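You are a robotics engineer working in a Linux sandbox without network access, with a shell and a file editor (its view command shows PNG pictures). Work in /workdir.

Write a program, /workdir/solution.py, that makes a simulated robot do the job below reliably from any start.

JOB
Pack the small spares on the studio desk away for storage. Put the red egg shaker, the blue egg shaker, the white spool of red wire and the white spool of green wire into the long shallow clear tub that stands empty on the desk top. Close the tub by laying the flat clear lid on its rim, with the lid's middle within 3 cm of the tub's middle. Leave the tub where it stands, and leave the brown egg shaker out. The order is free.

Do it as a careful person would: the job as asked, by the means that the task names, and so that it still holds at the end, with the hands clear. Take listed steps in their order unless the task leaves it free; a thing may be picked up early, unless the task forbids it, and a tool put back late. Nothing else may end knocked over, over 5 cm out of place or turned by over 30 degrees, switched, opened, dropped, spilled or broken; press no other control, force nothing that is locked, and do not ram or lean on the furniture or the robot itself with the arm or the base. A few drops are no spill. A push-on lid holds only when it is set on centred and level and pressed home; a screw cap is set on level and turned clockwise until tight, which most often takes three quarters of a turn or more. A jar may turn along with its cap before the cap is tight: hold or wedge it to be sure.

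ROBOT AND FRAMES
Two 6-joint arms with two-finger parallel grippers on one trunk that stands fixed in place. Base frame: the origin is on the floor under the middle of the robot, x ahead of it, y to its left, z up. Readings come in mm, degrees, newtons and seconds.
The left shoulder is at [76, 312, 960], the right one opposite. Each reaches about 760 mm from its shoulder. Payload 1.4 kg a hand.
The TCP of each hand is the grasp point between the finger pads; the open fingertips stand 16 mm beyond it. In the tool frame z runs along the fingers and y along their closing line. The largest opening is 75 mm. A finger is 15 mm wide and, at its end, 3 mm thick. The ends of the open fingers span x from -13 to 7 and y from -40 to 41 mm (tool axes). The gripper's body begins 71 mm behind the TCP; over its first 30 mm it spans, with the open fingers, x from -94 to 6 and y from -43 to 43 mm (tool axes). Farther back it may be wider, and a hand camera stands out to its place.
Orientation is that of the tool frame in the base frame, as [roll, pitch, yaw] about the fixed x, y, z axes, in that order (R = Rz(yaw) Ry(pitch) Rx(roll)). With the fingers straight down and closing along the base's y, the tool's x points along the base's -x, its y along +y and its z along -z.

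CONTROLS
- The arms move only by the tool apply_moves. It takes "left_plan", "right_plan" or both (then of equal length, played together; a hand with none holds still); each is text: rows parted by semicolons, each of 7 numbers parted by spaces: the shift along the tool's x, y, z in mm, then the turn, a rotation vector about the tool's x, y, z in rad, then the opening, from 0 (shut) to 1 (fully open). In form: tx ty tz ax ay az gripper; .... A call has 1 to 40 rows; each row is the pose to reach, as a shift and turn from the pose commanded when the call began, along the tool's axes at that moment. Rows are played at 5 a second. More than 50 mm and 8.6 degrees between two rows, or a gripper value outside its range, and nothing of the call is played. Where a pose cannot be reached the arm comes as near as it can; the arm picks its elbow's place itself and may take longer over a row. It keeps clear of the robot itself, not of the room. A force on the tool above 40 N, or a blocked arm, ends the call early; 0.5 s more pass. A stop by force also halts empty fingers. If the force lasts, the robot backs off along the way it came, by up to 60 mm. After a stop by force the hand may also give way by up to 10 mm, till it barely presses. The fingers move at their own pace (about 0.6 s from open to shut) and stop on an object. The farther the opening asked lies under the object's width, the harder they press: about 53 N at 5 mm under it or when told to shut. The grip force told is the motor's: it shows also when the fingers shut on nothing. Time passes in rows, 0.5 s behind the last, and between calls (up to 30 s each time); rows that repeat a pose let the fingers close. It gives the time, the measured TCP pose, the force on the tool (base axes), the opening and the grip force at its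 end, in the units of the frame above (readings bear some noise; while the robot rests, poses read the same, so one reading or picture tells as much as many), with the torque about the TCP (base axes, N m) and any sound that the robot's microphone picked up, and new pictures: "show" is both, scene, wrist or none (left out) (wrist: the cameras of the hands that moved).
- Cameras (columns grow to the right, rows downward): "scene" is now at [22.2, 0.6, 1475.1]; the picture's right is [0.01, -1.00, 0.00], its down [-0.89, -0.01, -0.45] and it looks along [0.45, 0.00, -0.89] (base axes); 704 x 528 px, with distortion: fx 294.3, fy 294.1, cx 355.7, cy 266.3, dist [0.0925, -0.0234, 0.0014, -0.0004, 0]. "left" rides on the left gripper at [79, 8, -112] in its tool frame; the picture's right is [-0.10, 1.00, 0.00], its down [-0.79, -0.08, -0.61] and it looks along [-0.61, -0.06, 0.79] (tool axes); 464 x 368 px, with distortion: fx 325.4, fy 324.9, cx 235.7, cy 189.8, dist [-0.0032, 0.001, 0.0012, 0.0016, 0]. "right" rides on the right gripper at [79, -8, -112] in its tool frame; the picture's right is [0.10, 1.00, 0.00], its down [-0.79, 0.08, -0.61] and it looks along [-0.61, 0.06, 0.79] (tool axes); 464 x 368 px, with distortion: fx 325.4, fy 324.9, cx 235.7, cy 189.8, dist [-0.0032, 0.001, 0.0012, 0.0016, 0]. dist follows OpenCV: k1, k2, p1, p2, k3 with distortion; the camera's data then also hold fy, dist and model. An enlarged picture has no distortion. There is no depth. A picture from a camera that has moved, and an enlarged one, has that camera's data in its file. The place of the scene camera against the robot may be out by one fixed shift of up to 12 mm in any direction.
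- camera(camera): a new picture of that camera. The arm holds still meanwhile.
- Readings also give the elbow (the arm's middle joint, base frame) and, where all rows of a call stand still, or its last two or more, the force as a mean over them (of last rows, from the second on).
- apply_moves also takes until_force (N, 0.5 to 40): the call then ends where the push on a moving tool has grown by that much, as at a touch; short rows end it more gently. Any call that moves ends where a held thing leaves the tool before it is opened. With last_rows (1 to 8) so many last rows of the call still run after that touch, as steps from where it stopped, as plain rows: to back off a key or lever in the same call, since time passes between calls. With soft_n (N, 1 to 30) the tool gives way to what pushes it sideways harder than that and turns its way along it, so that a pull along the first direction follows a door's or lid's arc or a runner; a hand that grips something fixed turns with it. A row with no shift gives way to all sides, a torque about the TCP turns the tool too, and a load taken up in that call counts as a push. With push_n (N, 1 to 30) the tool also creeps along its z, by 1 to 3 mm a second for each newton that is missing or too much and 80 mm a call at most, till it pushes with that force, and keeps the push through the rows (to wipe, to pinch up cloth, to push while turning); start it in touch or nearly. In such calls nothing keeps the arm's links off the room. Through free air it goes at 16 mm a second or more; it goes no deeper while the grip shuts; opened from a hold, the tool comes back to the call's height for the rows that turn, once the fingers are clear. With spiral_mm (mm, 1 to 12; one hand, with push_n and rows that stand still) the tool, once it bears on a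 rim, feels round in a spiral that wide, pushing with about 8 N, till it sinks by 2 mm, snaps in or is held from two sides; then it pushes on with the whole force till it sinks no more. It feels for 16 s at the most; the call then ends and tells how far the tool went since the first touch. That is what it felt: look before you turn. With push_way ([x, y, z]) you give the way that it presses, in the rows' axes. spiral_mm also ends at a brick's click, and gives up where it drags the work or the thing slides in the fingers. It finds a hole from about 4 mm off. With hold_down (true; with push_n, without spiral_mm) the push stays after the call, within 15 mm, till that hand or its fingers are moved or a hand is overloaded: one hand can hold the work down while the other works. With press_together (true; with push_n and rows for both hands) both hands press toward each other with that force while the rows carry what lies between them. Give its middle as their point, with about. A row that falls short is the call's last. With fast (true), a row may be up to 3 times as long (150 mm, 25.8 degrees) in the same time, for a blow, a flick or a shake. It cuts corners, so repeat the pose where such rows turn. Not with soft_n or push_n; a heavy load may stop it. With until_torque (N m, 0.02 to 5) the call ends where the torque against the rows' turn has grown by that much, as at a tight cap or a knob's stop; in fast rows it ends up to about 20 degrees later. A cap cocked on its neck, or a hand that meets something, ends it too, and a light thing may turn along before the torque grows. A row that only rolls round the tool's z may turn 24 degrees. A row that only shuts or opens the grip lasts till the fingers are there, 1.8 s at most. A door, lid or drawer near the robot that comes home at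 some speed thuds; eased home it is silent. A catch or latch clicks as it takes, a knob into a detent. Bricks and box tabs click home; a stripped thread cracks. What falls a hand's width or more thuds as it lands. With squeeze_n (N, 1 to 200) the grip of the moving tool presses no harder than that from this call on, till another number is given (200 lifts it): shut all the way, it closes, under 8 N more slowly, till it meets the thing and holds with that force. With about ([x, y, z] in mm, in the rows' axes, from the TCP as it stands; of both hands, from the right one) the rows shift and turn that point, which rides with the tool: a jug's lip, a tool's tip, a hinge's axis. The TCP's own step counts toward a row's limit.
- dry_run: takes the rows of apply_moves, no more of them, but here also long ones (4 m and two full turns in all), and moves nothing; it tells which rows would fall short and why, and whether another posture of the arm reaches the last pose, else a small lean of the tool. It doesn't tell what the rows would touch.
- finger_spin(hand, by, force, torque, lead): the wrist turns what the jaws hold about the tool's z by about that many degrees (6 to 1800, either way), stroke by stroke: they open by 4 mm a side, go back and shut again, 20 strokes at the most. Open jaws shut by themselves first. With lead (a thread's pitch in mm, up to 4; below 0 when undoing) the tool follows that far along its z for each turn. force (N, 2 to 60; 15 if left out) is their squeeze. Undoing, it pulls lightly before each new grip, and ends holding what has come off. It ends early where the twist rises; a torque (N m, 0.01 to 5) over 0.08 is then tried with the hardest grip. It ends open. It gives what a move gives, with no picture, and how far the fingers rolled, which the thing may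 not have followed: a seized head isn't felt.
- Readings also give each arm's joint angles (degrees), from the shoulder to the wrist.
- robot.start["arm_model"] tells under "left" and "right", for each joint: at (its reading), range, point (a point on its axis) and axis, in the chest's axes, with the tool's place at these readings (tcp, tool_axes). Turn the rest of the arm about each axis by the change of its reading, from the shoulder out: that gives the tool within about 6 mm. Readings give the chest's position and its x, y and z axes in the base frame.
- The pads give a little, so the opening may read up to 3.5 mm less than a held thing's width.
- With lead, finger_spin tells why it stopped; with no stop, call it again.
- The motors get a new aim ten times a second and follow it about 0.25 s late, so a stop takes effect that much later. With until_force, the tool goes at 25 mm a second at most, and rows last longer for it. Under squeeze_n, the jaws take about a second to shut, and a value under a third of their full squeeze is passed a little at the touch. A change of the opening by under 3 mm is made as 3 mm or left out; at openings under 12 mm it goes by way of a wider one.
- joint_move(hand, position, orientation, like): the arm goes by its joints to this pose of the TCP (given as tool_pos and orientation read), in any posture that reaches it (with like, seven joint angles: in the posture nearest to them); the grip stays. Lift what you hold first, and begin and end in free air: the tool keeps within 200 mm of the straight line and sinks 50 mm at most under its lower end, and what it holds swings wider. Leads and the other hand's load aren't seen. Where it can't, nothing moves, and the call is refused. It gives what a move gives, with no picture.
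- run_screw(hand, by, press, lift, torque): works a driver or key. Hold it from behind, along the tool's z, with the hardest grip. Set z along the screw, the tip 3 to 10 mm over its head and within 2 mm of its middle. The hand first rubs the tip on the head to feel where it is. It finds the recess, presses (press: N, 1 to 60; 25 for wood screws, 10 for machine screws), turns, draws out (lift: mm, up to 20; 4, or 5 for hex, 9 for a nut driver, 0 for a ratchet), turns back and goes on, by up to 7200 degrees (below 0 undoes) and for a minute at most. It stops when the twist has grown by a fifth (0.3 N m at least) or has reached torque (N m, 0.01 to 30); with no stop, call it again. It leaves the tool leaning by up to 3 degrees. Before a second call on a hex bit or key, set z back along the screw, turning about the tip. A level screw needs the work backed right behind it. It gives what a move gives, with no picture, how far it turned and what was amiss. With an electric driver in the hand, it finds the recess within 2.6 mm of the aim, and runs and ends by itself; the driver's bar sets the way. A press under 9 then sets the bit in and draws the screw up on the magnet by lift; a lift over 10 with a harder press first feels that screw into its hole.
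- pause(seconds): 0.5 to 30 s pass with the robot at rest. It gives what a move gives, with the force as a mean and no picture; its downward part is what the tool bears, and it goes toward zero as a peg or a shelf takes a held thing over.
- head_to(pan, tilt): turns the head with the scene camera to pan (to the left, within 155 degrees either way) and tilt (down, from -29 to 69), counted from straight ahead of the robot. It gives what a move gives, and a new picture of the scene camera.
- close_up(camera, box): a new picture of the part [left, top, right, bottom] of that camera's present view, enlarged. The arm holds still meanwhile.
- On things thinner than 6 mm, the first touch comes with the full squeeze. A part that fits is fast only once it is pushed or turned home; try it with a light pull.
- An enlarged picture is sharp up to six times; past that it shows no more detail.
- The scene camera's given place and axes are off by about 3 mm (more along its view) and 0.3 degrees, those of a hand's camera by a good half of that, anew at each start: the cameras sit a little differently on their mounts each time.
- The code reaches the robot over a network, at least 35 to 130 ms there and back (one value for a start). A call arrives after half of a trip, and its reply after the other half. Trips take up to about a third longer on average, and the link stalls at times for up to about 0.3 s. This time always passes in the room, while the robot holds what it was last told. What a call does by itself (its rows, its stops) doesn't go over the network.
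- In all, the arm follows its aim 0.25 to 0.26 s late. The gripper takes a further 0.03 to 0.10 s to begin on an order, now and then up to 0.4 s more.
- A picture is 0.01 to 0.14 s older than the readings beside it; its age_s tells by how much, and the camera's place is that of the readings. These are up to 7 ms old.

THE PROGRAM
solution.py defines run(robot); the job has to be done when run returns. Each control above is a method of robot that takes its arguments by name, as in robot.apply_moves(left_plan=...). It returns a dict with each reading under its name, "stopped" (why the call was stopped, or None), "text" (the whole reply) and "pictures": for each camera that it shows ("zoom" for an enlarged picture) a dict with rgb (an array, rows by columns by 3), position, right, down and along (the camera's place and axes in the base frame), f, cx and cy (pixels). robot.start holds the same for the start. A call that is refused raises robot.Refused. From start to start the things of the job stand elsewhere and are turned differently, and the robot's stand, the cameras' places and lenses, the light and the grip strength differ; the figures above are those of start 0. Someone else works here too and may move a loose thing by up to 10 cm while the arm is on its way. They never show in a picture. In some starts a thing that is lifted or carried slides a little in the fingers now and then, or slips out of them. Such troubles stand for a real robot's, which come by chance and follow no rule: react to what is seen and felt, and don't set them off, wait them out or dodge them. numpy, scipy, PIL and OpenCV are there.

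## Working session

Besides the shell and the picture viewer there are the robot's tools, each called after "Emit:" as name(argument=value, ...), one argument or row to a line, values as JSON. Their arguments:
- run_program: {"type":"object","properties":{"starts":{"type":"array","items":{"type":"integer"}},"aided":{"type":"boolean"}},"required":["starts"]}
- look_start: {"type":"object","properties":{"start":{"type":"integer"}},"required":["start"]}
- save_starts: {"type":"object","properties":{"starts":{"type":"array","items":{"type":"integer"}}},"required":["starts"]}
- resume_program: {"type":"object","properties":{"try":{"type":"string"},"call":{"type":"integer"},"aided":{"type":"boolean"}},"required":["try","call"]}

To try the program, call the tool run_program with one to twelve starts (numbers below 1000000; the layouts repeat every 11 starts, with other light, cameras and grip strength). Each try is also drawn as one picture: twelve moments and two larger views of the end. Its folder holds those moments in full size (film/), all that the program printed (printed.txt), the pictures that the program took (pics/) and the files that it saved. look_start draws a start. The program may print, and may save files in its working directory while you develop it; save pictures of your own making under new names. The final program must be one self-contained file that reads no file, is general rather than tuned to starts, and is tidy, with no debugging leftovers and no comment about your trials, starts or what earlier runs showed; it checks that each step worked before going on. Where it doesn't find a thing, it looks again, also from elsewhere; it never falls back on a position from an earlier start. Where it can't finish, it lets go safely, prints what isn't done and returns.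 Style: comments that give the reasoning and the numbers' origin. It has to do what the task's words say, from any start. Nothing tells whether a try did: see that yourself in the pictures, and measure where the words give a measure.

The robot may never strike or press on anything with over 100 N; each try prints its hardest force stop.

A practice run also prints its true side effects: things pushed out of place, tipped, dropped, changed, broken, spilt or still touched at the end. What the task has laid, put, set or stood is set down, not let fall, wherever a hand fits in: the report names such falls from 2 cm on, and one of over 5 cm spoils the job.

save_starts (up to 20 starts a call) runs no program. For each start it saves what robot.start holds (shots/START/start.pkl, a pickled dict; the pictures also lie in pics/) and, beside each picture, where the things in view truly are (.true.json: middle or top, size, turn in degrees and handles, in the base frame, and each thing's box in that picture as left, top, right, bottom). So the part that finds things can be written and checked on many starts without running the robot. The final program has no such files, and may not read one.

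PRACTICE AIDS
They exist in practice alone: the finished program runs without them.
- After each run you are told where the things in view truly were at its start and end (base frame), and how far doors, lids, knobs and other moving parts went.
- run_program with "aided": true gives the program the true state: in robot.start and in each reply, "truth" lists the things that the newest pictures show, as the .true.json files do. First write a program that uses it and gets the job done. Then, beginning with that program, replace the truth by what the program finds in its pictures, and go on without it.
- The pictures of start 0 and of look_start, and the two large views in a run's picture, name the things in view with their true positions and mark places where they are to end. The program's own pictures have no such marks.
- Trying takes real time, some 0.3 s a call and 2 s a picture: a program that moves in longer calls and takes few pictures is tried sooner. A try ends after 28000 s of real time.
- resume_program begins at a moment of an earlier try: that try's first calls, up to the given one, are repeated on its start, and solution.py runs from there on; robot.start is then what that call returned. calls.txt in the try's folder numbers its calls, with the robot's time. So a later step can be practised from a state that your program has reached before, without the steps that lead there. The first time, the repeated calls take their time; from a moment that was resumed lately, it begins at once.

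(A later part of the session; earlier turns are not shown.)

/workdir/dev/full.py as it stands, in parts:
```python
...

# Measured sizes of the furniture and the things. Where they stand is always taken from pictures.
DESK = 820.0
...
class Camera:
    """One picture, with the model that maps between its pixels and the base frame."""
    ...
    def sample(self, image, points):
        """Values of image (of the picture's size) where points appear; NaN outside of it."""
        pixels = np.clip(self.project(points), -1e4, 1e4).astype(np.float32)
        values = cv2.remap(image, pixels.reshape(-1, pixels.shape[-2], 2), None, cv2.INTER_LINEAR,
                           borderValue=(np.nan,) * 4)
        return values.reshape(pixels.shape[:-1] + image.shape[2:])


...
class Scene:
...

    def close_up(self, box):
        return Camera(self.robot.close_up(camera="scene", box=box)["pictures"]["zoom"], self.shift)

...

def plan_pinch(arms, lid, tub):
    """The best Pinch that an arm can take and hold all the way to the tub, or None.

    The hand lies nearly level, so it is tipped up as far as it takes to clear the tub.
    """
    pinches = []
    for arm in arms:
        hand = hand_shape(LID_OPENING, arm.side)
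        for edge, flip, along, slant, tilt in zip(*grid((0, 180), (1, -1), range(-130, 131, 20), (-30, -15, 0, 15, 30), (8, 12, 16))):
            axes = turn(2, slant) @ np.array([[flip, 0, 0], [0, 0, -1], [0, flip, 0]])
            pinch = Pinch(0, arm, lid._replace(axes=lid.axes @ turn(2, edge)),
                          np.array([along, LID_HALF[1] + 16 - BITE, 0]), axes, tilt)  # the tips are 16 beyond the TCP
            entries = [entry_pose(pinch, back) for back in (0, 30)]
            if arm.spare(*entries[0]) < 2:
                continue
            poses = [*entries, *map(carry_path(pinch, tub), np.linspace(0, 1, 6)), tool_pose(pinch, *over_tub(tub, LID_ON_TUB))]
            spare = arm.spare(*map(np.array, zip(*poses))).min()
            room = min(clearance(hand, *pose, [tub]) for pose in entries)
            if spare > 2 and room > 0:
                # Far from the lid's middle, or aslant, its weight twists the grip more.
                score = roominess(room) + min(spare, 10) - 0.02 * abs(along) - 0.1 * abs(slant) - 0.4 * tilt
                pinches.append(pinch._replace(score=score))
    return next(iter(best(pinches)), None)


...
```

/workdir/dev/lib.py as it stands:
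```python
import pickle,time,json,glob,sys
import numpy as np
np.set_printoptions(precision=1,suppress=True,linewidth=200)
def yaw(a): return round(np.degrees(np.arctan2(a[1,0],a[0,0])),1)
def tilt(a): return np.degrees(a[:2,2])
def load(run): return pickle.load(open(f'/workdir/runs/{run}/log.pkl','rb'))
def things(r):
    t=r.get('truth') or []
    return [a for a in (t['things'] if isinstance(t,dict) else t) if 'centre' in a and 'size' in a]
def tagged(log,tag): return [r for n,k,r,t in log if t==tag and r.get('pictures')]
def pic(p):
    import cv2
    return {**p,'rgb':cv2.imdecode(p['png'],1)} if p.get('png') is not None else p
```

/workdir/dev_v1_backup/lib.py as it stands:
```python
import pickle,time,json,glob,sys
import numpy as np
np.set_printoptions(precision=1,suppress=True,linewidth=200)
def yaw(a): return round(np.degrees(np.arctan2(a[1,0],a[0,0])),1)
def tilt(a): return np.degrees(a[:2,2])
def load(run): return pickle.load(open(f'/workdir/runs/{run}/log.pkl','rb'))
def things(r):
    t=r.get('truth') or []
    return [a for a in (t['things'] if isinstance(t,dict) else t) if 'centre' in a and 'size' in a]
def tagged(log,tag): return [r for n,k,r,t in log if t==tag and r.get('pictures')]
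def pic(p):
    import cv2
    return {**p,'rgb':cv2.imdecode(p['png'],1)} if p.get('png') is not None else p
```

Emit:
run_program(
  starts=[75,77,79,80,82,84,85,87],
  aided=true,
)

```text
start 75: the program ran to its end; ended at 440 s after 229 calls; force stops 0; side effects: none; picture: runs/023_start75/film.png
truly, at the start (base frame, mm): wire spool middle [549.0, 352.0, 835.0], turned -161.0 degrees; clear tub top [590.0, 76.0, 823.0], turned 7.0 degrees; egg shaker middle [663.0, 308.0, 848.0], turned 40.0 degrees; egg shaker middle [526.0, -276.0, 848.0], turned -76.0 degrees; wire spool middle [616.0, -262.0, 835.0], turned 128.0 degrees; tub lid middle [560.0, -420.0, 873.0], turned -90.0 degrees; clear tub middle [590.0, 76.0, 857.0], turned 7.0 degrees; fuse box middle [560.0, -420.0, 845.0], turned -90.0 degrees; white note key middle [529.0, 511.0, 610.0], slid to -0.0 (shut 0.0, open 9.0); white note key middle [529.0, 487.0, 610.0], slid to -0.0 (shut 0.0, open 9.0); white note key middle [537.0, 536.0, 610.0], slid to -0.0 (shut 0.0, open 9.0); white note key middle [529.0, 581.0, 610.0], slid to -0.0 (shut 0.0, open 9.0); white note key middle [537.0, 556.0, 610.0], slid to -0.0 (shut 0.0, open 9.0); white note key middle [537.0, 462.0, 610.0], slid to -0.0 (shut 0.0, open 9.0); white note key middle [537.0, 442.0, 610.0], slid to -0.0 (shut 0.0, open 9.0); white note key middle [529.0, 417.0, 610.0], slid to -0.0 (shut 0.0, open 9.0)
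truly, at the end (base frame, mm): wire spool middle [549.0, 151.0, 851.0], turned -77.0 degrees; clear tub top [587.0, 76.0, 823.0], turned 8.0 degrees; egg shaker middle [600.0, 162.0, 852.0], turned 68.0 degrees; egg shaker middle [598.0, 75.0, 852.0], turned 47.0 degrees; wire spool middle [601.0, -18.0, 839.0], turned 114.0 degrees; tub lid middle [587.0, 77.0, 898.0], turned 8.0 degrees; clear tub middle [587.0, 76.0, 857.0], turned 8.0 degrees; guitar pick middle [430.0, -689.0, 821.0], turned -90.0 degrees; copper tumbler middle [490.0, -725.0, 888.0], turned -90.0 degrees
truly, parts that move: white note key slides from 0 (shut) to 9 (open) mm: -0 at the start, -0 to -0 on the way, -0 at the end; step thirteen pad button slides from 0 (shut) to 3 (open) mm: -0 at the start, -0 to -0 on the way, -0 at the end; step nine pad button slides from 0 (shut) to 3 (open) mm: -0 at the start, -0 to -0 on the way, -0 at the end; black note key slides from 0 (shut) to 9 (open) mm: -0 at the start, -0 to -0 on the way, -0 at the end; filter box high knob turns from 0 (shut) to 270 (open) degrees: 135 at the start, 135 to 135 on the way, 135 at the end; filter box mid knob turns from 0 (shut) to 270 (open) degrees: 135 at the start, 135 to 135 on the way, 135 at the end; filter box low knob turns from 0 (shut) to 270 (open) degrees: 135 at the start, 135 to 135 on the way, 135 at the end; transport save button slides from 0 (shut) to 3 (open) mm: -0 at the start, -0 to -0 on the way, -0 at the end
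Trying again: the green spool is not where it was seen.
e -29 read [ 473.9 -331.5  946.5] 877.0 -90.0 8
The lid lies 1 mm from the tub's middle, turned by -0.1 degrees.

start 77: the program ran to its end; ended at 384 s after 198 calls; force stops 0; side effects: none; picture: runs/023_start77/film.png
truly, at the start (base frame, mm): wire spool middle [456.0, 379.0, 835.0], turned 134.0 degrees; clear tub top [530.0, 50.0, 823.0], turned 0.0 degrees; egg shaker middle [559.0, 335.0, 848.0], turned 56.0 degrees; egg shaker middle [488.0, -178.0, 848.0], turned -135.0 degrees; wire spool middle [596.0, -216.0, 835.0], turned 10.0 degrees; tub lid middle [510.0, -370.0, 873.0], turned -90.0 degrees; clear tub middle [530.0, 50.0, 857.0], turned 0.0 degrees; fuse box middle [510.0, -370.0, 845.0], turned -90.0 degrees; white note key middle [479.0, 537.0, 610.0], slid to -0.0 (shut 0.0, open 9.0); white note key middle [479.0, 561.0, 610.0], slid to -0.0 (shut 0.0, open 9.0); white note key middle [487.0, 512.0, 610.0], slid to -0.0 (shut 0.0, open 9.0); step thirteen pad button middle [338.0, -420.0, 587.0], slid to -0.0 (shut 0.0, open 3.0); white note key middle [487.0, 492.0, 610.0], slid to -0.0 (shut 0.0, open 9.0); white note key middle [479.0, 467.0, 610.0], slid to -0.0 (shut 0.0, open 9.0); white note key middle [487.0, 586.0, 610.0], slid to -0.0 (shut 0.0, open 9.0); white note key middle [479.0, -262.0, 610.0], slid to -0.0 (shut 0.0, open 9.0)
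truly, at the end (base frame, mm): wire spool middle [528.0, 65.0, 839.0], turned 132.0 degrees; clear tub top [530.0, 50.0, 823.0], turned 0.0 degrees; egg shaker middle [529.0, 158.0, 852.0], turned -26.0 degrees; egg shaker middle [492.0, -39.0, 852.0], turned -50.0 degrees; wire spool middle [561.0, -40.0, 839.0], turned -62.0 degrees; tub lid middle [528.0, 51.0, 898.0], turned 0.0 degrees; clear tub middle [530.0, 50.0, 857.0], turned 0.0 degrees; guitar pick middle [380.0, -639.0, 821.0], turned -90.0 degrees; copper tumbler middle [440.0, -675.0, 888.0], turned -90.0 degrees; fuse box middle [510.0, -370.0, 845.0], turned -90.0 degrees
truly, parts that move: white note key slides from 0 (shut) to 9 (open) mm: -0 at the start, -0 to -0 on the way, -0 at the end; step thirteen pad button slides from 0 (shut) to 3 (open) mm: -0 at the start, -0 to -0 on the way, -0 at the end; step nine pad button slides from 0 (shut) to 3 (open) mm: -0 at the start, -0 to -0 on the way, -0 at the end; step fourteen pad button slides from 0 (shut) to 3 (open) mm: -0 at the start, -0 to -0 on the way, -0 at the end; step five pad button slides from 0 (shut) to 3 (open) mm: -0 at the start, -0 to -0 on the way, -0 at the end; filter box mid knob turns from 0 (shut) to 270 (open) degrees: 135 at the start, 135 to 135 on the way, 135 at the end; filter box high knob turns from 0 (shut) to 270 (open) degrees: 135 at the start, 135 to 135 on the way, 135 at the end; filter box low knob turns from 0 (shut) to 270 (open) degrees: 135 at the start, 135 to 135 on the way, 135 at the end
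e -9 read [ 440.2 -277.7  923.3] 875.0 -70.0 12
The lid lies 2 mm from the tub's middle, turned by 0.5 degrees.

start 79: the program ran to its end; ended at 390 s after 220 calls; force stops 0; side effects: none; picture: runs/023_start79/film.png
truly, at the start (base frame, mm): wire spool middle [524.0, 351.0, 835.0], turned -123.0 degrees; clear tub top [530.0, 50.0, 823.0], turned 0.0 degrees; egg shaker middle [541.0, 445.0, 848.0], turned -176.0 degrees; egg shaker middle [461.0, -218.0, 848.0], turned -163.0 degrees; wire spool middle [555.0, -187.0, 835.0], turned 93.0 degrees; tub lid middle [510.0, -370.0, 873.0], turned -90.0 degrees; clear tub middle [530.0, 50.0, 857.0], turned 0.0 degrees; fuse box middle [510.0, -370.0, 845.0], turned -90.0 degrees; white note key middle [479.0, 537.0, 610.0], slid to -0.0 (shut 0.0, open 9.0); white note key middle [479.0, 561.0, 610.0], slid to -0.0 (shut 0.0, open 9.0); white note key middle [487.0, 512.0, 610.0], slid to -0.0 (shut 0.0, open 9.0); white note key middle [487.0, 492.0, 610.0], slid to -0.0 (shut 0.0, open 9.0); step thirteen pad button middle [338.0, -420.0, 587.0], slid to -0.0 (shut 0.0, open 3.0); white note key middle [479.0, 467.0, 610.0], slid to -0.0 (shut 0.0, open 9.0); white note key middle [487.0, 586.0, 610.0], slid to -0.0 (shut 0.0, open 9.0); white note key middle [479.0, -262.0, 610.0], slid to -0.0 (shut 0.0, open 9.0)
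truly, at the end (base frame, mm): wire spool middle [527.0, 87.0, 839.0], turned -135.0 degrees; clear tub top [530.0, 50.0, 823.0], turned 0.0 degrees; egg shaker middle [524.0, 164.0, 852.0], turned 90.0 degrees; egg shaker middle [525.0, 11.0, 852.0], turned 109.0 degrees; wire spool middle [532.0, -58.0, 839.0], turned 92.0 degrees; tub lid middle [528.0, 51.0, 898.0], turned 0.0 degrees; clear tub middle [530.0, 50.0, 857.0], turned 0.0 degrees; guitar pick middle [380.0, -639.0, 821.0], turned -90.0 degrees; copper tumbler middle [440.0, -675.0, 888.0], turned -90.0 degrees; fuse box middle [510.0, -370.0, 845.0], turned -90.0 degrees
truly, parts that move: white note key slides from 0 (shut) to 9 (open) mm: -0 at the start, -0 to -0 on the way, -0 at the end; step thirteen pad button slides from 0 (shut) to 3 (open) mm: -0 at the start, -0 to -0 on the way, -0 at the end; step nine pad button slides from 0 (shut) to 3 (open) mm: -0 at the start, -0 to -0 on the way, -0 at the end; step five pad button slides from 0 (shut) to 3 (open) mm: -0 at the start, -0 to -0 on the way, -0 at the end; step fourteen pad button slides from 0 (shut) to 3 (open) mm: -0 at the start, -0 to -0 on the way, -0 at the end; black note key slides from 0 (shut) to 9 (open) mm: -0 at the start, -0 to -0 on the way, -0 at the end; filter box high knob turns from 0 (shut) to 270 (open) degrees: 135 at the start, 135 to 135 on the way, 135 at the end; filter box mid knob turns from 0 (shut) to 270 (open) degrees: 135 at the start, 135 to 135 on the way, 135 at the end
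e -46 read [ 437.8 -278.1  955.4] 873.0 -70.0 12
The lid lies 2 mm from the tub's middle, turned by -0.1 degrees.

start 80: the program ran to its end; ended at 386 s after 212 calls; force stops 0; side effects: none; picture: runs/023_start80/film.png
truly, at the start (base frame, mm): wire spool middle [532.0, 232.0, 835.0], turned -67.0 degrees; clear tub top [594.0, -9.0, 823.0], turned -2.0 degrees; egg shaker middle [628.0, 337.0, 848.0], turned 90.0 degrees; egg shaker middle [546.0, -242.0, 848.0], turned -151.0 degrees; wire spool middle [657.0, -262.0, 835.0], turned -3.0 degrees; tub lid middle [560.0, -420.0, 873.0], turned -90.0 degrees; clear tub middle [594.0, -9.0, 857.0], turned -2.0 degrees; fuse box middle [560.0, -420.0, 845.0], turned -90.0 degrees; white note key middle [529.0, 323.0, 610.0], slid to -0.0 (shut 0.0, open 9.0); white note key middle [537.0, 298.0, 610.0], slid to -0.0 (shut 0.0, open 9.0); controller d key middle [529.0, 252.0, 610.0], slid to -0.0 (shut 0.0, open 9.0); white note key middle [529.0, 346.0, 610.0], slid to -0.0 (shut 0.0, open 9.0); controller c key middle [537.0, 278.0, 610.0], slid to -0.0 (shut 0.0, open 9.0); controller e key middle [537.0, 227.0, 610.0], slid to -0.0 (shut 0.0, open 9.0); white note key middle [537.0, 372.0, 610.0], slid to -0.0 (shut 0.0, open 9.0); black note key middle [571.0, 311.0, 617.0], slid to -0.0 (shut 0.0, open 9.0)
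truly, at the end (base frame, mm): wire spool middle [596.0, 1.0, 839.0], turned -7.0 degrees; clear tub top [594.0, -9.0, 823.0], turned -2.0 degrees; egg shaker middle [581.0, 82.0, 852.0], turned 92.0 degrees; egg shaker middle [552.0, -103.0, 852.0], turned -75.0 degrees; wire spool middle [612.0, -89.0, 839.0], turned 8.0 degrees; tub lid middle [594.0, -12.0, 898.0], turned -3.0 degrees; clear tub middle [594.0, -9.0, 857.0], turned -2.0 degrees; guitar pick middle [430.0, -689.0, 821.0], turned -90.0 degrees; copper tumbler middle [490.0, -725.0, 888.0], turned -90.0 degrees
truly, parts that move: white note key slides from 0 (shut) to 9 (open) mm: -0 at the start, -0 to -0 on the way, -0 at the end; controller d key slides from 0 (shut) to 9 (open) mm: -0 at the start, -0 to -0 on the way, -0 at the end; controller c key slides from 0 (shut) to 9 (open) mm: -0 at the start, -0 to -0 on the way, -0 at the end; controller e key slides from 0 (shut) to 9 (open) mm: -0 at the start, -0 to -0 on the way, -0 at the end; black note key slides from 0 (shut) to 9 (open) mm: -0 at the start, -0 to -0 on the way, -0 at the end; step thirteen pad button slides from 0 (shut) to 3 (open) mm: -0 at the start, -0 to -0 on the way, -0 at the end; step nine pad button slides from 0 (shut) to 3 (open) mm: -0 at the start, -0 to -0 on the way, -0 at the end; filter box high knob turns from 0 (shut) to 270 (open) degrees: 135 at the start, 135 to 135 on the way, 135 at the end
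e -10 read [ 467.  -327.8  924.4] 875.0 -90.0 12
The lid lies 3 mm from the tub's middle, turned by -0.6 degrees.

start 82: the program ran to its end; ended at 393 s after 216 calls; force stops 0; side effects: none; picture: runs/023_start82/film.png
truly, at the start (base frame, mm): wire spool middle [539.0, 328.0, 835.0], turned -129.0 degrees; clear tub top [542.0, 27.0, 823.0], turned 2.0 degrees; egg shaker middle [669.0, 342.0, 848.0], turned 110.0 degrees; egg shaker middle [490.0, -236.0, 848.0], turned -70.0 degrees; wire spool middle [602.0, -221.0, 835.0], turned 32.0 degrees; tub lid middle [560.0, -420.0, 873.0], turned -90.0 degrees; clear tub middle [542.0, 27.0, 857.0], turned 2.0 degrees; fuse box middle [560.0, -420.0, 845.0], turned -90.0 degrees; white note key middle [529.0, 511.0, 610.0], slid to -0.0 (shut 0.0, open 9.0); white note key middle [529.0, 487.0, 610.0], slid to -0.0 (shut 0.0, open 9.0); white note key middle [537.0, 536.0, 610.0], slid to -0.0 (shut 0.0, open 9.0); white note key middle [529.0, 581.0, 610.0], slid to -0.0 (shut 0.0, open 9.0); white note key middle [537.0, 556.0, 610.0], slid to -0.0 (shut 0.0, open 9.0); white note key middle [537.0, 462.0, 610.0], slid to -0.0 (shut 0.0, open 9.0); white note key middle [537.0, 607.0, 610.0], slid to -0.0 (shut 0.0, open 9.0); white note key middle [537.0, 442.0, 610.0], slid to -0.0 (shut 0.0, open 9.0)
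truly, at the end (base frame, mm): wire spool middle [521.0, 57.0, 839.0], turned -129.0 degrees; clear tub top [542.0, 27.0, 823.0], turned 2.0 degrees; egg shaker middle [538.0, -11.0, 852.0], turned 28.0 degrees; egg shaker middle [545.0, -78.0, 852.0], turned 5.0 degrees; wire spool middle [561.0, 119.0, 839.0], turned 85.0 degrees; tub lid middle [543.0, 28.0, 898.0], turned 2.0 degrees; clear tub middle [542.0, 27.0, 857.0], turned 2.0 degrees; guitar pick middle [430.0, -689.0, 821.0], turned -90.0 degrees; copper tumbler middle [490.0, -725.0, 888.0], turned -90.0 degrees
truly, parts that move: white note key slides from 0 (shut) to 9 (open) mm: -0 at the start, -0 to -0 on the way, -0 at the end; step thirteen pad button slides from 0 (shut) to 3 (open) mm: -0 at the start, -0 to -0 on the way, -0 at the end; step nine pad button slides from 0 (shut) to 3 (open) mm: -0 at the start, -0 to -0 on the way, -0 at the end; black note key slides from 0 (shut) to 9 (open) mm: -0 at the start, -0 to -0 on the way, -0 at the end; filter box mid knob turns from 0 (shut) to 270 (open) degrees: 135 at the start, 135 to 135 on the way, 135 at the end; filter box high knob turns from 0 (shut) to 270 (open) degrees: 135 at the start, 135 to 135 on the way, 135 at the end; filter box low knob turns from 0 (shut) to 270 (open) degrees: 135 at the start, 135 to 135 on the way, 135 at the end; controller c key slides from 0 (shut) to 9 (open) mm: -0 at the start, -0 to -0 on the way, -0 at the end
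e -45 read [ 449.1 -328.3  953.2] 873.0 -110.0 8
The lid lies 2 mm from the tub's middle, turned by 0.0 degrees.

start 84: the program ran to its end; ended at 461 s after 237 calls; force stops 0; side effects: none; picture: runs/023_start84/film.png
truly, at the start (base frame, mm): wire spool middle [475.0, 377.0, 835.0], turned -176.0 degrees; clear tub top [530.0, 0.0, 823.0], turned 0.0 degrees; egg shaker middle [596.0, 319.0, 848.0], turned 169.0 degrees; egg shaker middle [502.0, -253.0, 848.0], turned 105.0 degrees; wire spool middle [576.0, -277.0, 835.0], turned 104.0 degrees; tub lid middle [510.0, -420.0, 873.0], turned -90.0 degrees; clear tub middle [530.0, 0.0, 857.0], turned 0.0 degrees; fuse box middle [510.0, -420.0, 845.0], turned -90.0 degrees; white note key middle [479.0, 511.0, 610.0], slid to -0.0 (shut 0.0, open 9.0); white note key middle [479.0, 487.0, 610.0], slid to -0.0 (shut 0.0, open 9.0); white note key middle [487.0, 536.0, 610.0], slid to -0.0 (shut 0.0, open 9.0); white note key middle [487.0, 556.0, 610.0], slid to -0.0 (shut 0.0, open 9.0); white note key middle [479.0, 581.0, 610.0], slid to -0.0 (shut 0.0, open 9.0); white note key middle [487.0, 462.0, 610.0], slid to -0.0 (shut 0.0, open 9.0); white note key middle [487.0, 442.0, 610.0], slid to -0.0 (shut 0.0, open 9.0); black note key middle [521.0, 523.0, 617.0], slid to -0.0 (shut 0.0, open 9.0)
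truly, at the end (base frame, mm): wire spool middle [536.0, 34.0, 839.0], turned 157.0 degrees; clear tub top [530.0, 0.0, 823.0], turned 0.0 degrees; egg shaker middle [538.0, 103.0, 852.0], turned 85.0 degrees; egg shaker middle [537.0, -122.0, 852.0], turned -177.0 degrees; wire spool middle [528.0, -52.0, 839.0], turned -107.0 degrees; tub lid middle [530.0, 2.0, 898.0], turned 1.0 degrees; clear tub middle [530.0, 0.0, 857.0], turned 0.0 degrees; guitar pick middle [380.0, -689.0, 821.0], turned -90.0 degrees; copper tumbler middle [440.0, -725.0, 888.0], turned -90.0 degrees; fuse box middle [510.0, -420.0, 845.0], turned -90.0 degrees
truly, parts that move: white note key slides from 0 (shut) to 9 (open) mm: -0 at the start, -0 to -0 on the way, -0 at the end; black note key slides from 0 (shut) to 9 (open) mm: -0 at the start, -0 to -0 on the way, -0 at the end; step thirteen pad button slides from 0 (shut) to 3 (open) mm: -0 at the start, -0 to -0 on the way, -0 at the end; filter box low knob turns from 0 (shut) to 270 (open) degrees: 135 at the start, 135 to 135 on the way, 135 at the end; filter box mid knob turns from 0 (shut) to 270 (open) degrees: 135 at the start, 135 to 135 on the way, 135 at the end; filter box high knob turns from 0 (shut) to 270 (open) degrees: 135 at the start, 135 to 135 on the way, 135 at the end; transport save button slides from 0 (shut) to 3 (open) mm: -0 at the start, -0 to -0 on the way, -0 at the end; transport undo button slides from 0 (shut) to 3 (open) mm: -0 at the start, -0 to -0 on the way, -0 at the end
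Trying again: the red spool is not where it was seen.
Trying again: the green spool is not where it was seen.
e -9 read [ 437.3 -328.   922.5] 875.0 -70.0 12
The lid lies 2 mm from the tub's middle, turned by 0.7 degrees.

start 85: the program ran to its end; ended at 384 s after 283 calls; force stops 0; side effects: none; picture: runs/023_start85/film.png
truly, at the start (base frame, mm): wire spool middle [530.0, 355.0, 835.0], turned -177.0 degrees; clear tub top [536.0, 31.0, 823.0], turned -178.0 degrees; egg shaker middle [595.0, 303.0, 848.0], turned -93.0 degrees; egg shaker middle [504.0, -285.0, 848.0], turned -102.0 degrees; wire spool middle [584.0, -272.0, 835.0], turned -173.0 degrees; tub lid middle [510.0, -420.0, 873.0], turned -90.0 degrees; clear tub middle [536.0, 31.0, 857.0], turned -178.0 degrees; fuse box middle [510.0, -420.0, 845.0], turned -90.0 degrees; white note key middle [479.0, 511.0, 610.0], slid to -0.0 (shut 0.0, open 9.0); white note key middle [479.0, 487.0, 610.0], slid to -0.0 (shut 0.0, open 9.0); white note key middle [487.0, 536.0, 610.0], slid to -0.0 (shut 0.0, open 9.0); white note key middle [487.0, 462.0, 610.0], slid to -0.0 (shut 0.0, open 9.0); white note key middle [487.0, 556.0, 610.0], slid to -0.0 (shut 0.0, open 9.0); white note key middle [479.0, 581.0, 610.0], slid to -0.0 (shut 0.0, open 9.0); white note key middle [487.0, 442.0, 610.0], slid to -0.0 (shut 0.0, open 9.0); white note key middle [479.0, 417.0, 610.0], slid to -0.0 (shut 0.0, open 9.0)
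truly, at the end (base frame, mm): wire spool middle [534.0, 145.0, 839.0], turned 137.0 degrees; clear tub top [536.0, 31.0, 823.0], turned -178.0 degrees; egg shaker middle [537.0, 73.0, 852.0], turned -165.0 degrees; egg shaker middle [539.0, -21.0, 845.0], turned 139.0 degrees; wire spool middle [541.0, -90.0, 839.0], turned -149.0 degrees; tub lid middle [497.0, -329.0, 857.0], turned -91.0 degrees; clear tub middle [536.0, 31.0, 857.0], turned -178.0 degrees; guitar pick middle [380.0, -689.0, 821.0], turned -90.0 degrees; copper tumbler middle [440.0, -725.0, 888.0], turned -90.0 degrees; fuse box middle [516.0, -435.0, 845.0], turned -85.0 degrees
truly, parts that move: white note key slides from 0 (shut) to 9 (open) mm: -0 at the start, -0 to -0 on the way, -0 at the end; black note key slides from 0 (shut) to 9 (open) mm: -0 at the start, -0 to -0 on the way, -0 at the end; step thirteen pad button slides from 0 (shut) to 3 (open) mm: -0 at the start, -0 to -0 on the way, -0 at the end; filter box low knob turns from 0 (shut) to 270 (open) degrees: 135 at the start, 135 to 135 on the way, 135 at the end; filter box mid knob turns from 0 (shut) to 270 (open) degrees: 135 at the start, 135 to 135 on the way, 135 at the end; filter box high knob turns from 0 (shut) to 270 (open) degrees: 135 at the start, 135 to 135 on the way, 135 at the end; transport save button slides from 0 (shut) to 3 (open) mm: -0 at the start, -0 to -0 on the way, -0 at the end; transport mix fader slides from 0 (shut) to 80 (open) mm: 40 at the start, 40 to 40 on the way, 40 at the end
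e -49 read [ 442.1 -325.9  957.5] 873.0 -70.0 8
Trying again: the lid is not in the hand.
Trying again: the lid is not to be seen.
Trying again: the lid is not to be seen.
Trying again: the lid is not to be seen.
Not done: the lid does not lie on the middle of the tub.

start 87: the program ran to its end; ended at 375 s after 213 calls; force stops 0; side effects: none; picture: runs/023_start87/film.png
truly, at the start (base frame, mm): wire spool middle [520.0, 275.0, 835.0], turned 150.0 degrees; clear tub top [505.0, 35.0, 823.0], turned 0.0 degrees; egg shaker middle [634.0, 293.0, 848.0], turned -5.0 degrees; egg shaker middle [462.0, -236.0, 848.0], turned -70.0 degrees; wire spool middle [550.0, -177.0, 835.0], turned 178.0 degrees; tub lid middle [510.0, -370.0, 873.0], turned -90.0 degrees; clear tub middle [505.0, 35.0, 857.0], turned 0.0 degrees; fuse box middle [510.0, -370.0, 845.0], turned -90.0 degrees; white note key middle [479.0, 537.0, 610.0], slid to -0.0 (shut 0.0, open 9.0); white note key middle [479.0, 561.0, 610.0], slid to -0.0 (shut 0.0, open 9.0); white note key middle [487.0, 512.0, 610.0], slid to -0.0 (shut 0.0, open 9.0); white note key middle [479.0, 467.0, 610.0], slid to -0.0 (shut 0.0, open 9.0); white note key middle [487.0, 492.0, 610.0], slid to -0.0 (shut 0.0, open 9.0); white note key middle [487.0, 586.0, 610.0], slid to -0.0 (shut 0.0, open 9.0); white note key middle [487.0, 442.0, 610.0], slid to -0.0 (shut 0.0, open 9.0); step thirteen pad button middle [338.0, -420.0, 587.0], slid to -0.0 (shut 0.0, open 3.0)
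truly, at the end (base frame, mm): wire spool middle [511.0, 147.0, 839.0], turned -15.0 degrees; egg shaker middle [513.0, -20.0, 852.0], turned -66.0 degrees; egg shaker middle [509.0, -87.0, 852.0], turned -75.0 degrees; wire spool middle [508.0, 49.0, 839.0], turned 92.0 degrees; tub lid middle [505.0, 35.0, 898.0], turned 0.0 degrees; clear tub middle [505.0, 35.0, 857.0], turned 0.0 degrees; guitar pick middle [380.0, -639.0, 821.0], turned -90.0 degrees; copper tumbler middle [440.0, -675.0, 888.0], turned -90.0 degrees; fuse box middle [510.0, -370.0, 845.0], turned -90.0 degrees
truly, parts that move: white note key slides from 0 (shut) to 9 (open) mm: -0 at the start, -0 to -0 on the way, -0 at the end; step thirteen pad button slides from 0 (shut) to 3 (open) mm: -0 at the start, -0 to -0 on the way, -0 at the end; step nine pad button slides from 0 (shut) to 3 (open) mm: -0 at the start, -0 to -0 on the way, -0 at the end; step five pad button slides from 0 (shut) to 3 (open) mm: -0 at the start, -0 to -0 on the way, -0 at the end; step fourteen pad button slides from 0 (shut) to 3 (open) mm: -0 at the start, -0 to -0 on the way, -0 at the end; black note key slides from 0 (shut) to 9 (open) mm: -0 at the start, -0 to -0 on the way, -0 at the end; filter box high knob turns from 0 (shut) to 270 (open) degrees: 135 at the start, 135 to 135 on the way, 135 at the end; filter box mid knob turns from 0 (shut) to 270 (open) degrees: 135 at the start, 135 to 135 on the way, 135 at the end
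e -39 read [ 424.6 -278.3  948.8] 873.0 -90.0 12
The lid lies 0 mm from the tub's middle, turned by -0.4 degrees.
```

```bash
cd /workdir/dev; cat > t22.py <<'EOF'
from lib import *
from full import *
ims=[]
for d in sorted(sum([glob.glob('/workdir/runs/'+a+'*') for a in sys.argv[1:]],[])):
    log=load(d.split('/')[-1])
    for i,(n,k,r,t) in enumerate(log):
        if n=='note' and k['what']=='survey': shift=k['v'][3]
        if n=='note' and k['what']=='plan_pinch': v=k['v'][0]
        if n=='close_up' and 'lay_lid' in t and log[i+1][1]['v'][0]:
            f=log[i+1][1]['v'][0];cam=Camera(pic(r['pictures']['zoom']),shift)
            a,b=np.meshgrid(np.arange(35,-35,-.5)+v['point'][0],np.arange(-40,25,.5)+92.5)
            P=f['centre']+np.dstack([a,b,np.full_like(a,5)])@f['axes'].T
            im=np.nan_to_num(cam.sample(cam.rgb,P))[...,::-1].astype(np.uint8).copy();im=cv2.convertScaleAbs(im,alpha=1.4)
            for y in(0,-10,-20): cv2.line(im,(0,(y+40)*2),(14 if y else 30,(y+40)*2),(0,255,0),1)
            cv2.putText(im,d[-2:],(100,14),0,.5,(0,255,255),1);ims.append(im);break
n=9
while len(ims)%n:ims.append(np.zeros_like(ims[0]))
cv2.imwrite('/workdir/pics/a.png',np.vstack([np.hstack(ims[i:i+n]) for i in range(0,len(ims),n)]))
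EOF
python3 t22.py 016 017 018 023
```

```text
(no output)
```

View /workdir/pics/a.png

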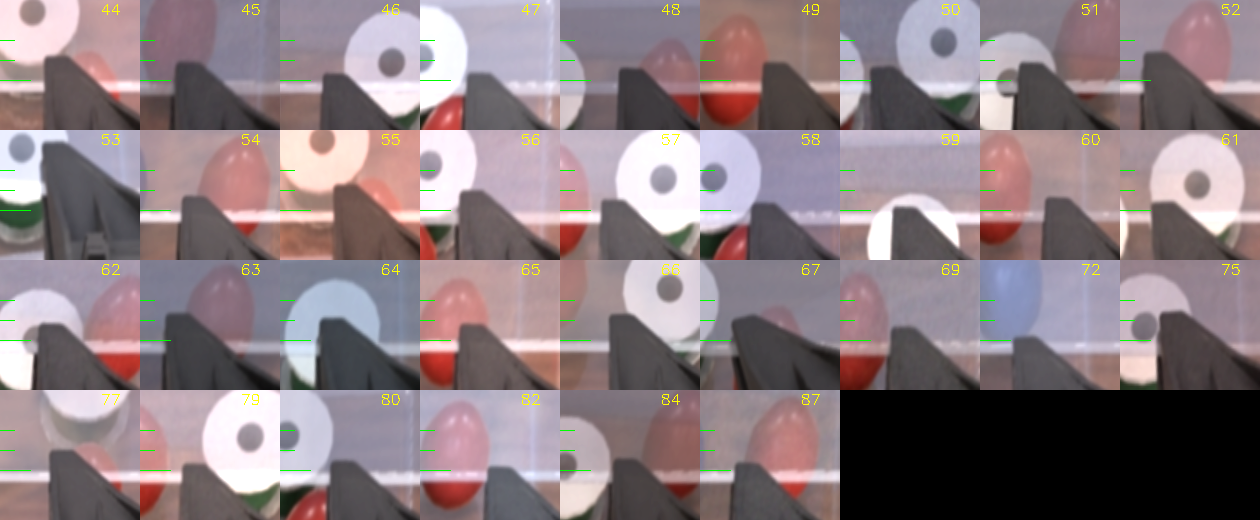

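```bash
cd /workdir/dev; ls; cat build.sh; wc -l p*
```

```text
__pycache__
aim.txt
aimat.py
an.py
build.sh
camfit.py
ed.py
egg.txt
exp1.py
exp2.py
exp3.py
full.py
handview.py
kin.py
lib.py
lids.pkl
mkset.py
mont.py
old
p1_core.py
p2_arm.py
p3_plan.py
p4_see.py
p5_eyes.py
p6_spares.py
p7_lid.py
rec.py
show.py
sights.pkl
slips.py
sm.py
srch.py
srch2.py
srch3.py
t10.py
t11.py
t12.py
t13.py
t14.py
t15.py
t16.py
t17.py
t18.py
t19.py
t2.py
t20.py
t21.py
t22.py
t3.py
t4.py
t5.py
t6.py
t7.py
t8.py
t9.py
t_kin.py
t_plan.py
t_see.py
vis.py
x1.py
x2.py
x3.py
x4.py
x5.py
xutil.py
cd /workdir/dev; cat p[1-9]_*.py > full.py; if [ "$1" = clean ]; then cp full.py ../solution.py; else cat full.py rec.py > ../solution.py; fi; python3 -m py_compile full.py
  138 p1_core.py
  201 p2_arm.py
  194 p3_plan.py
  226 p4_see.py
  143 p5_eyes.py
  157 p6_spares.py
  257 p7_lid.py
 1316 total
```

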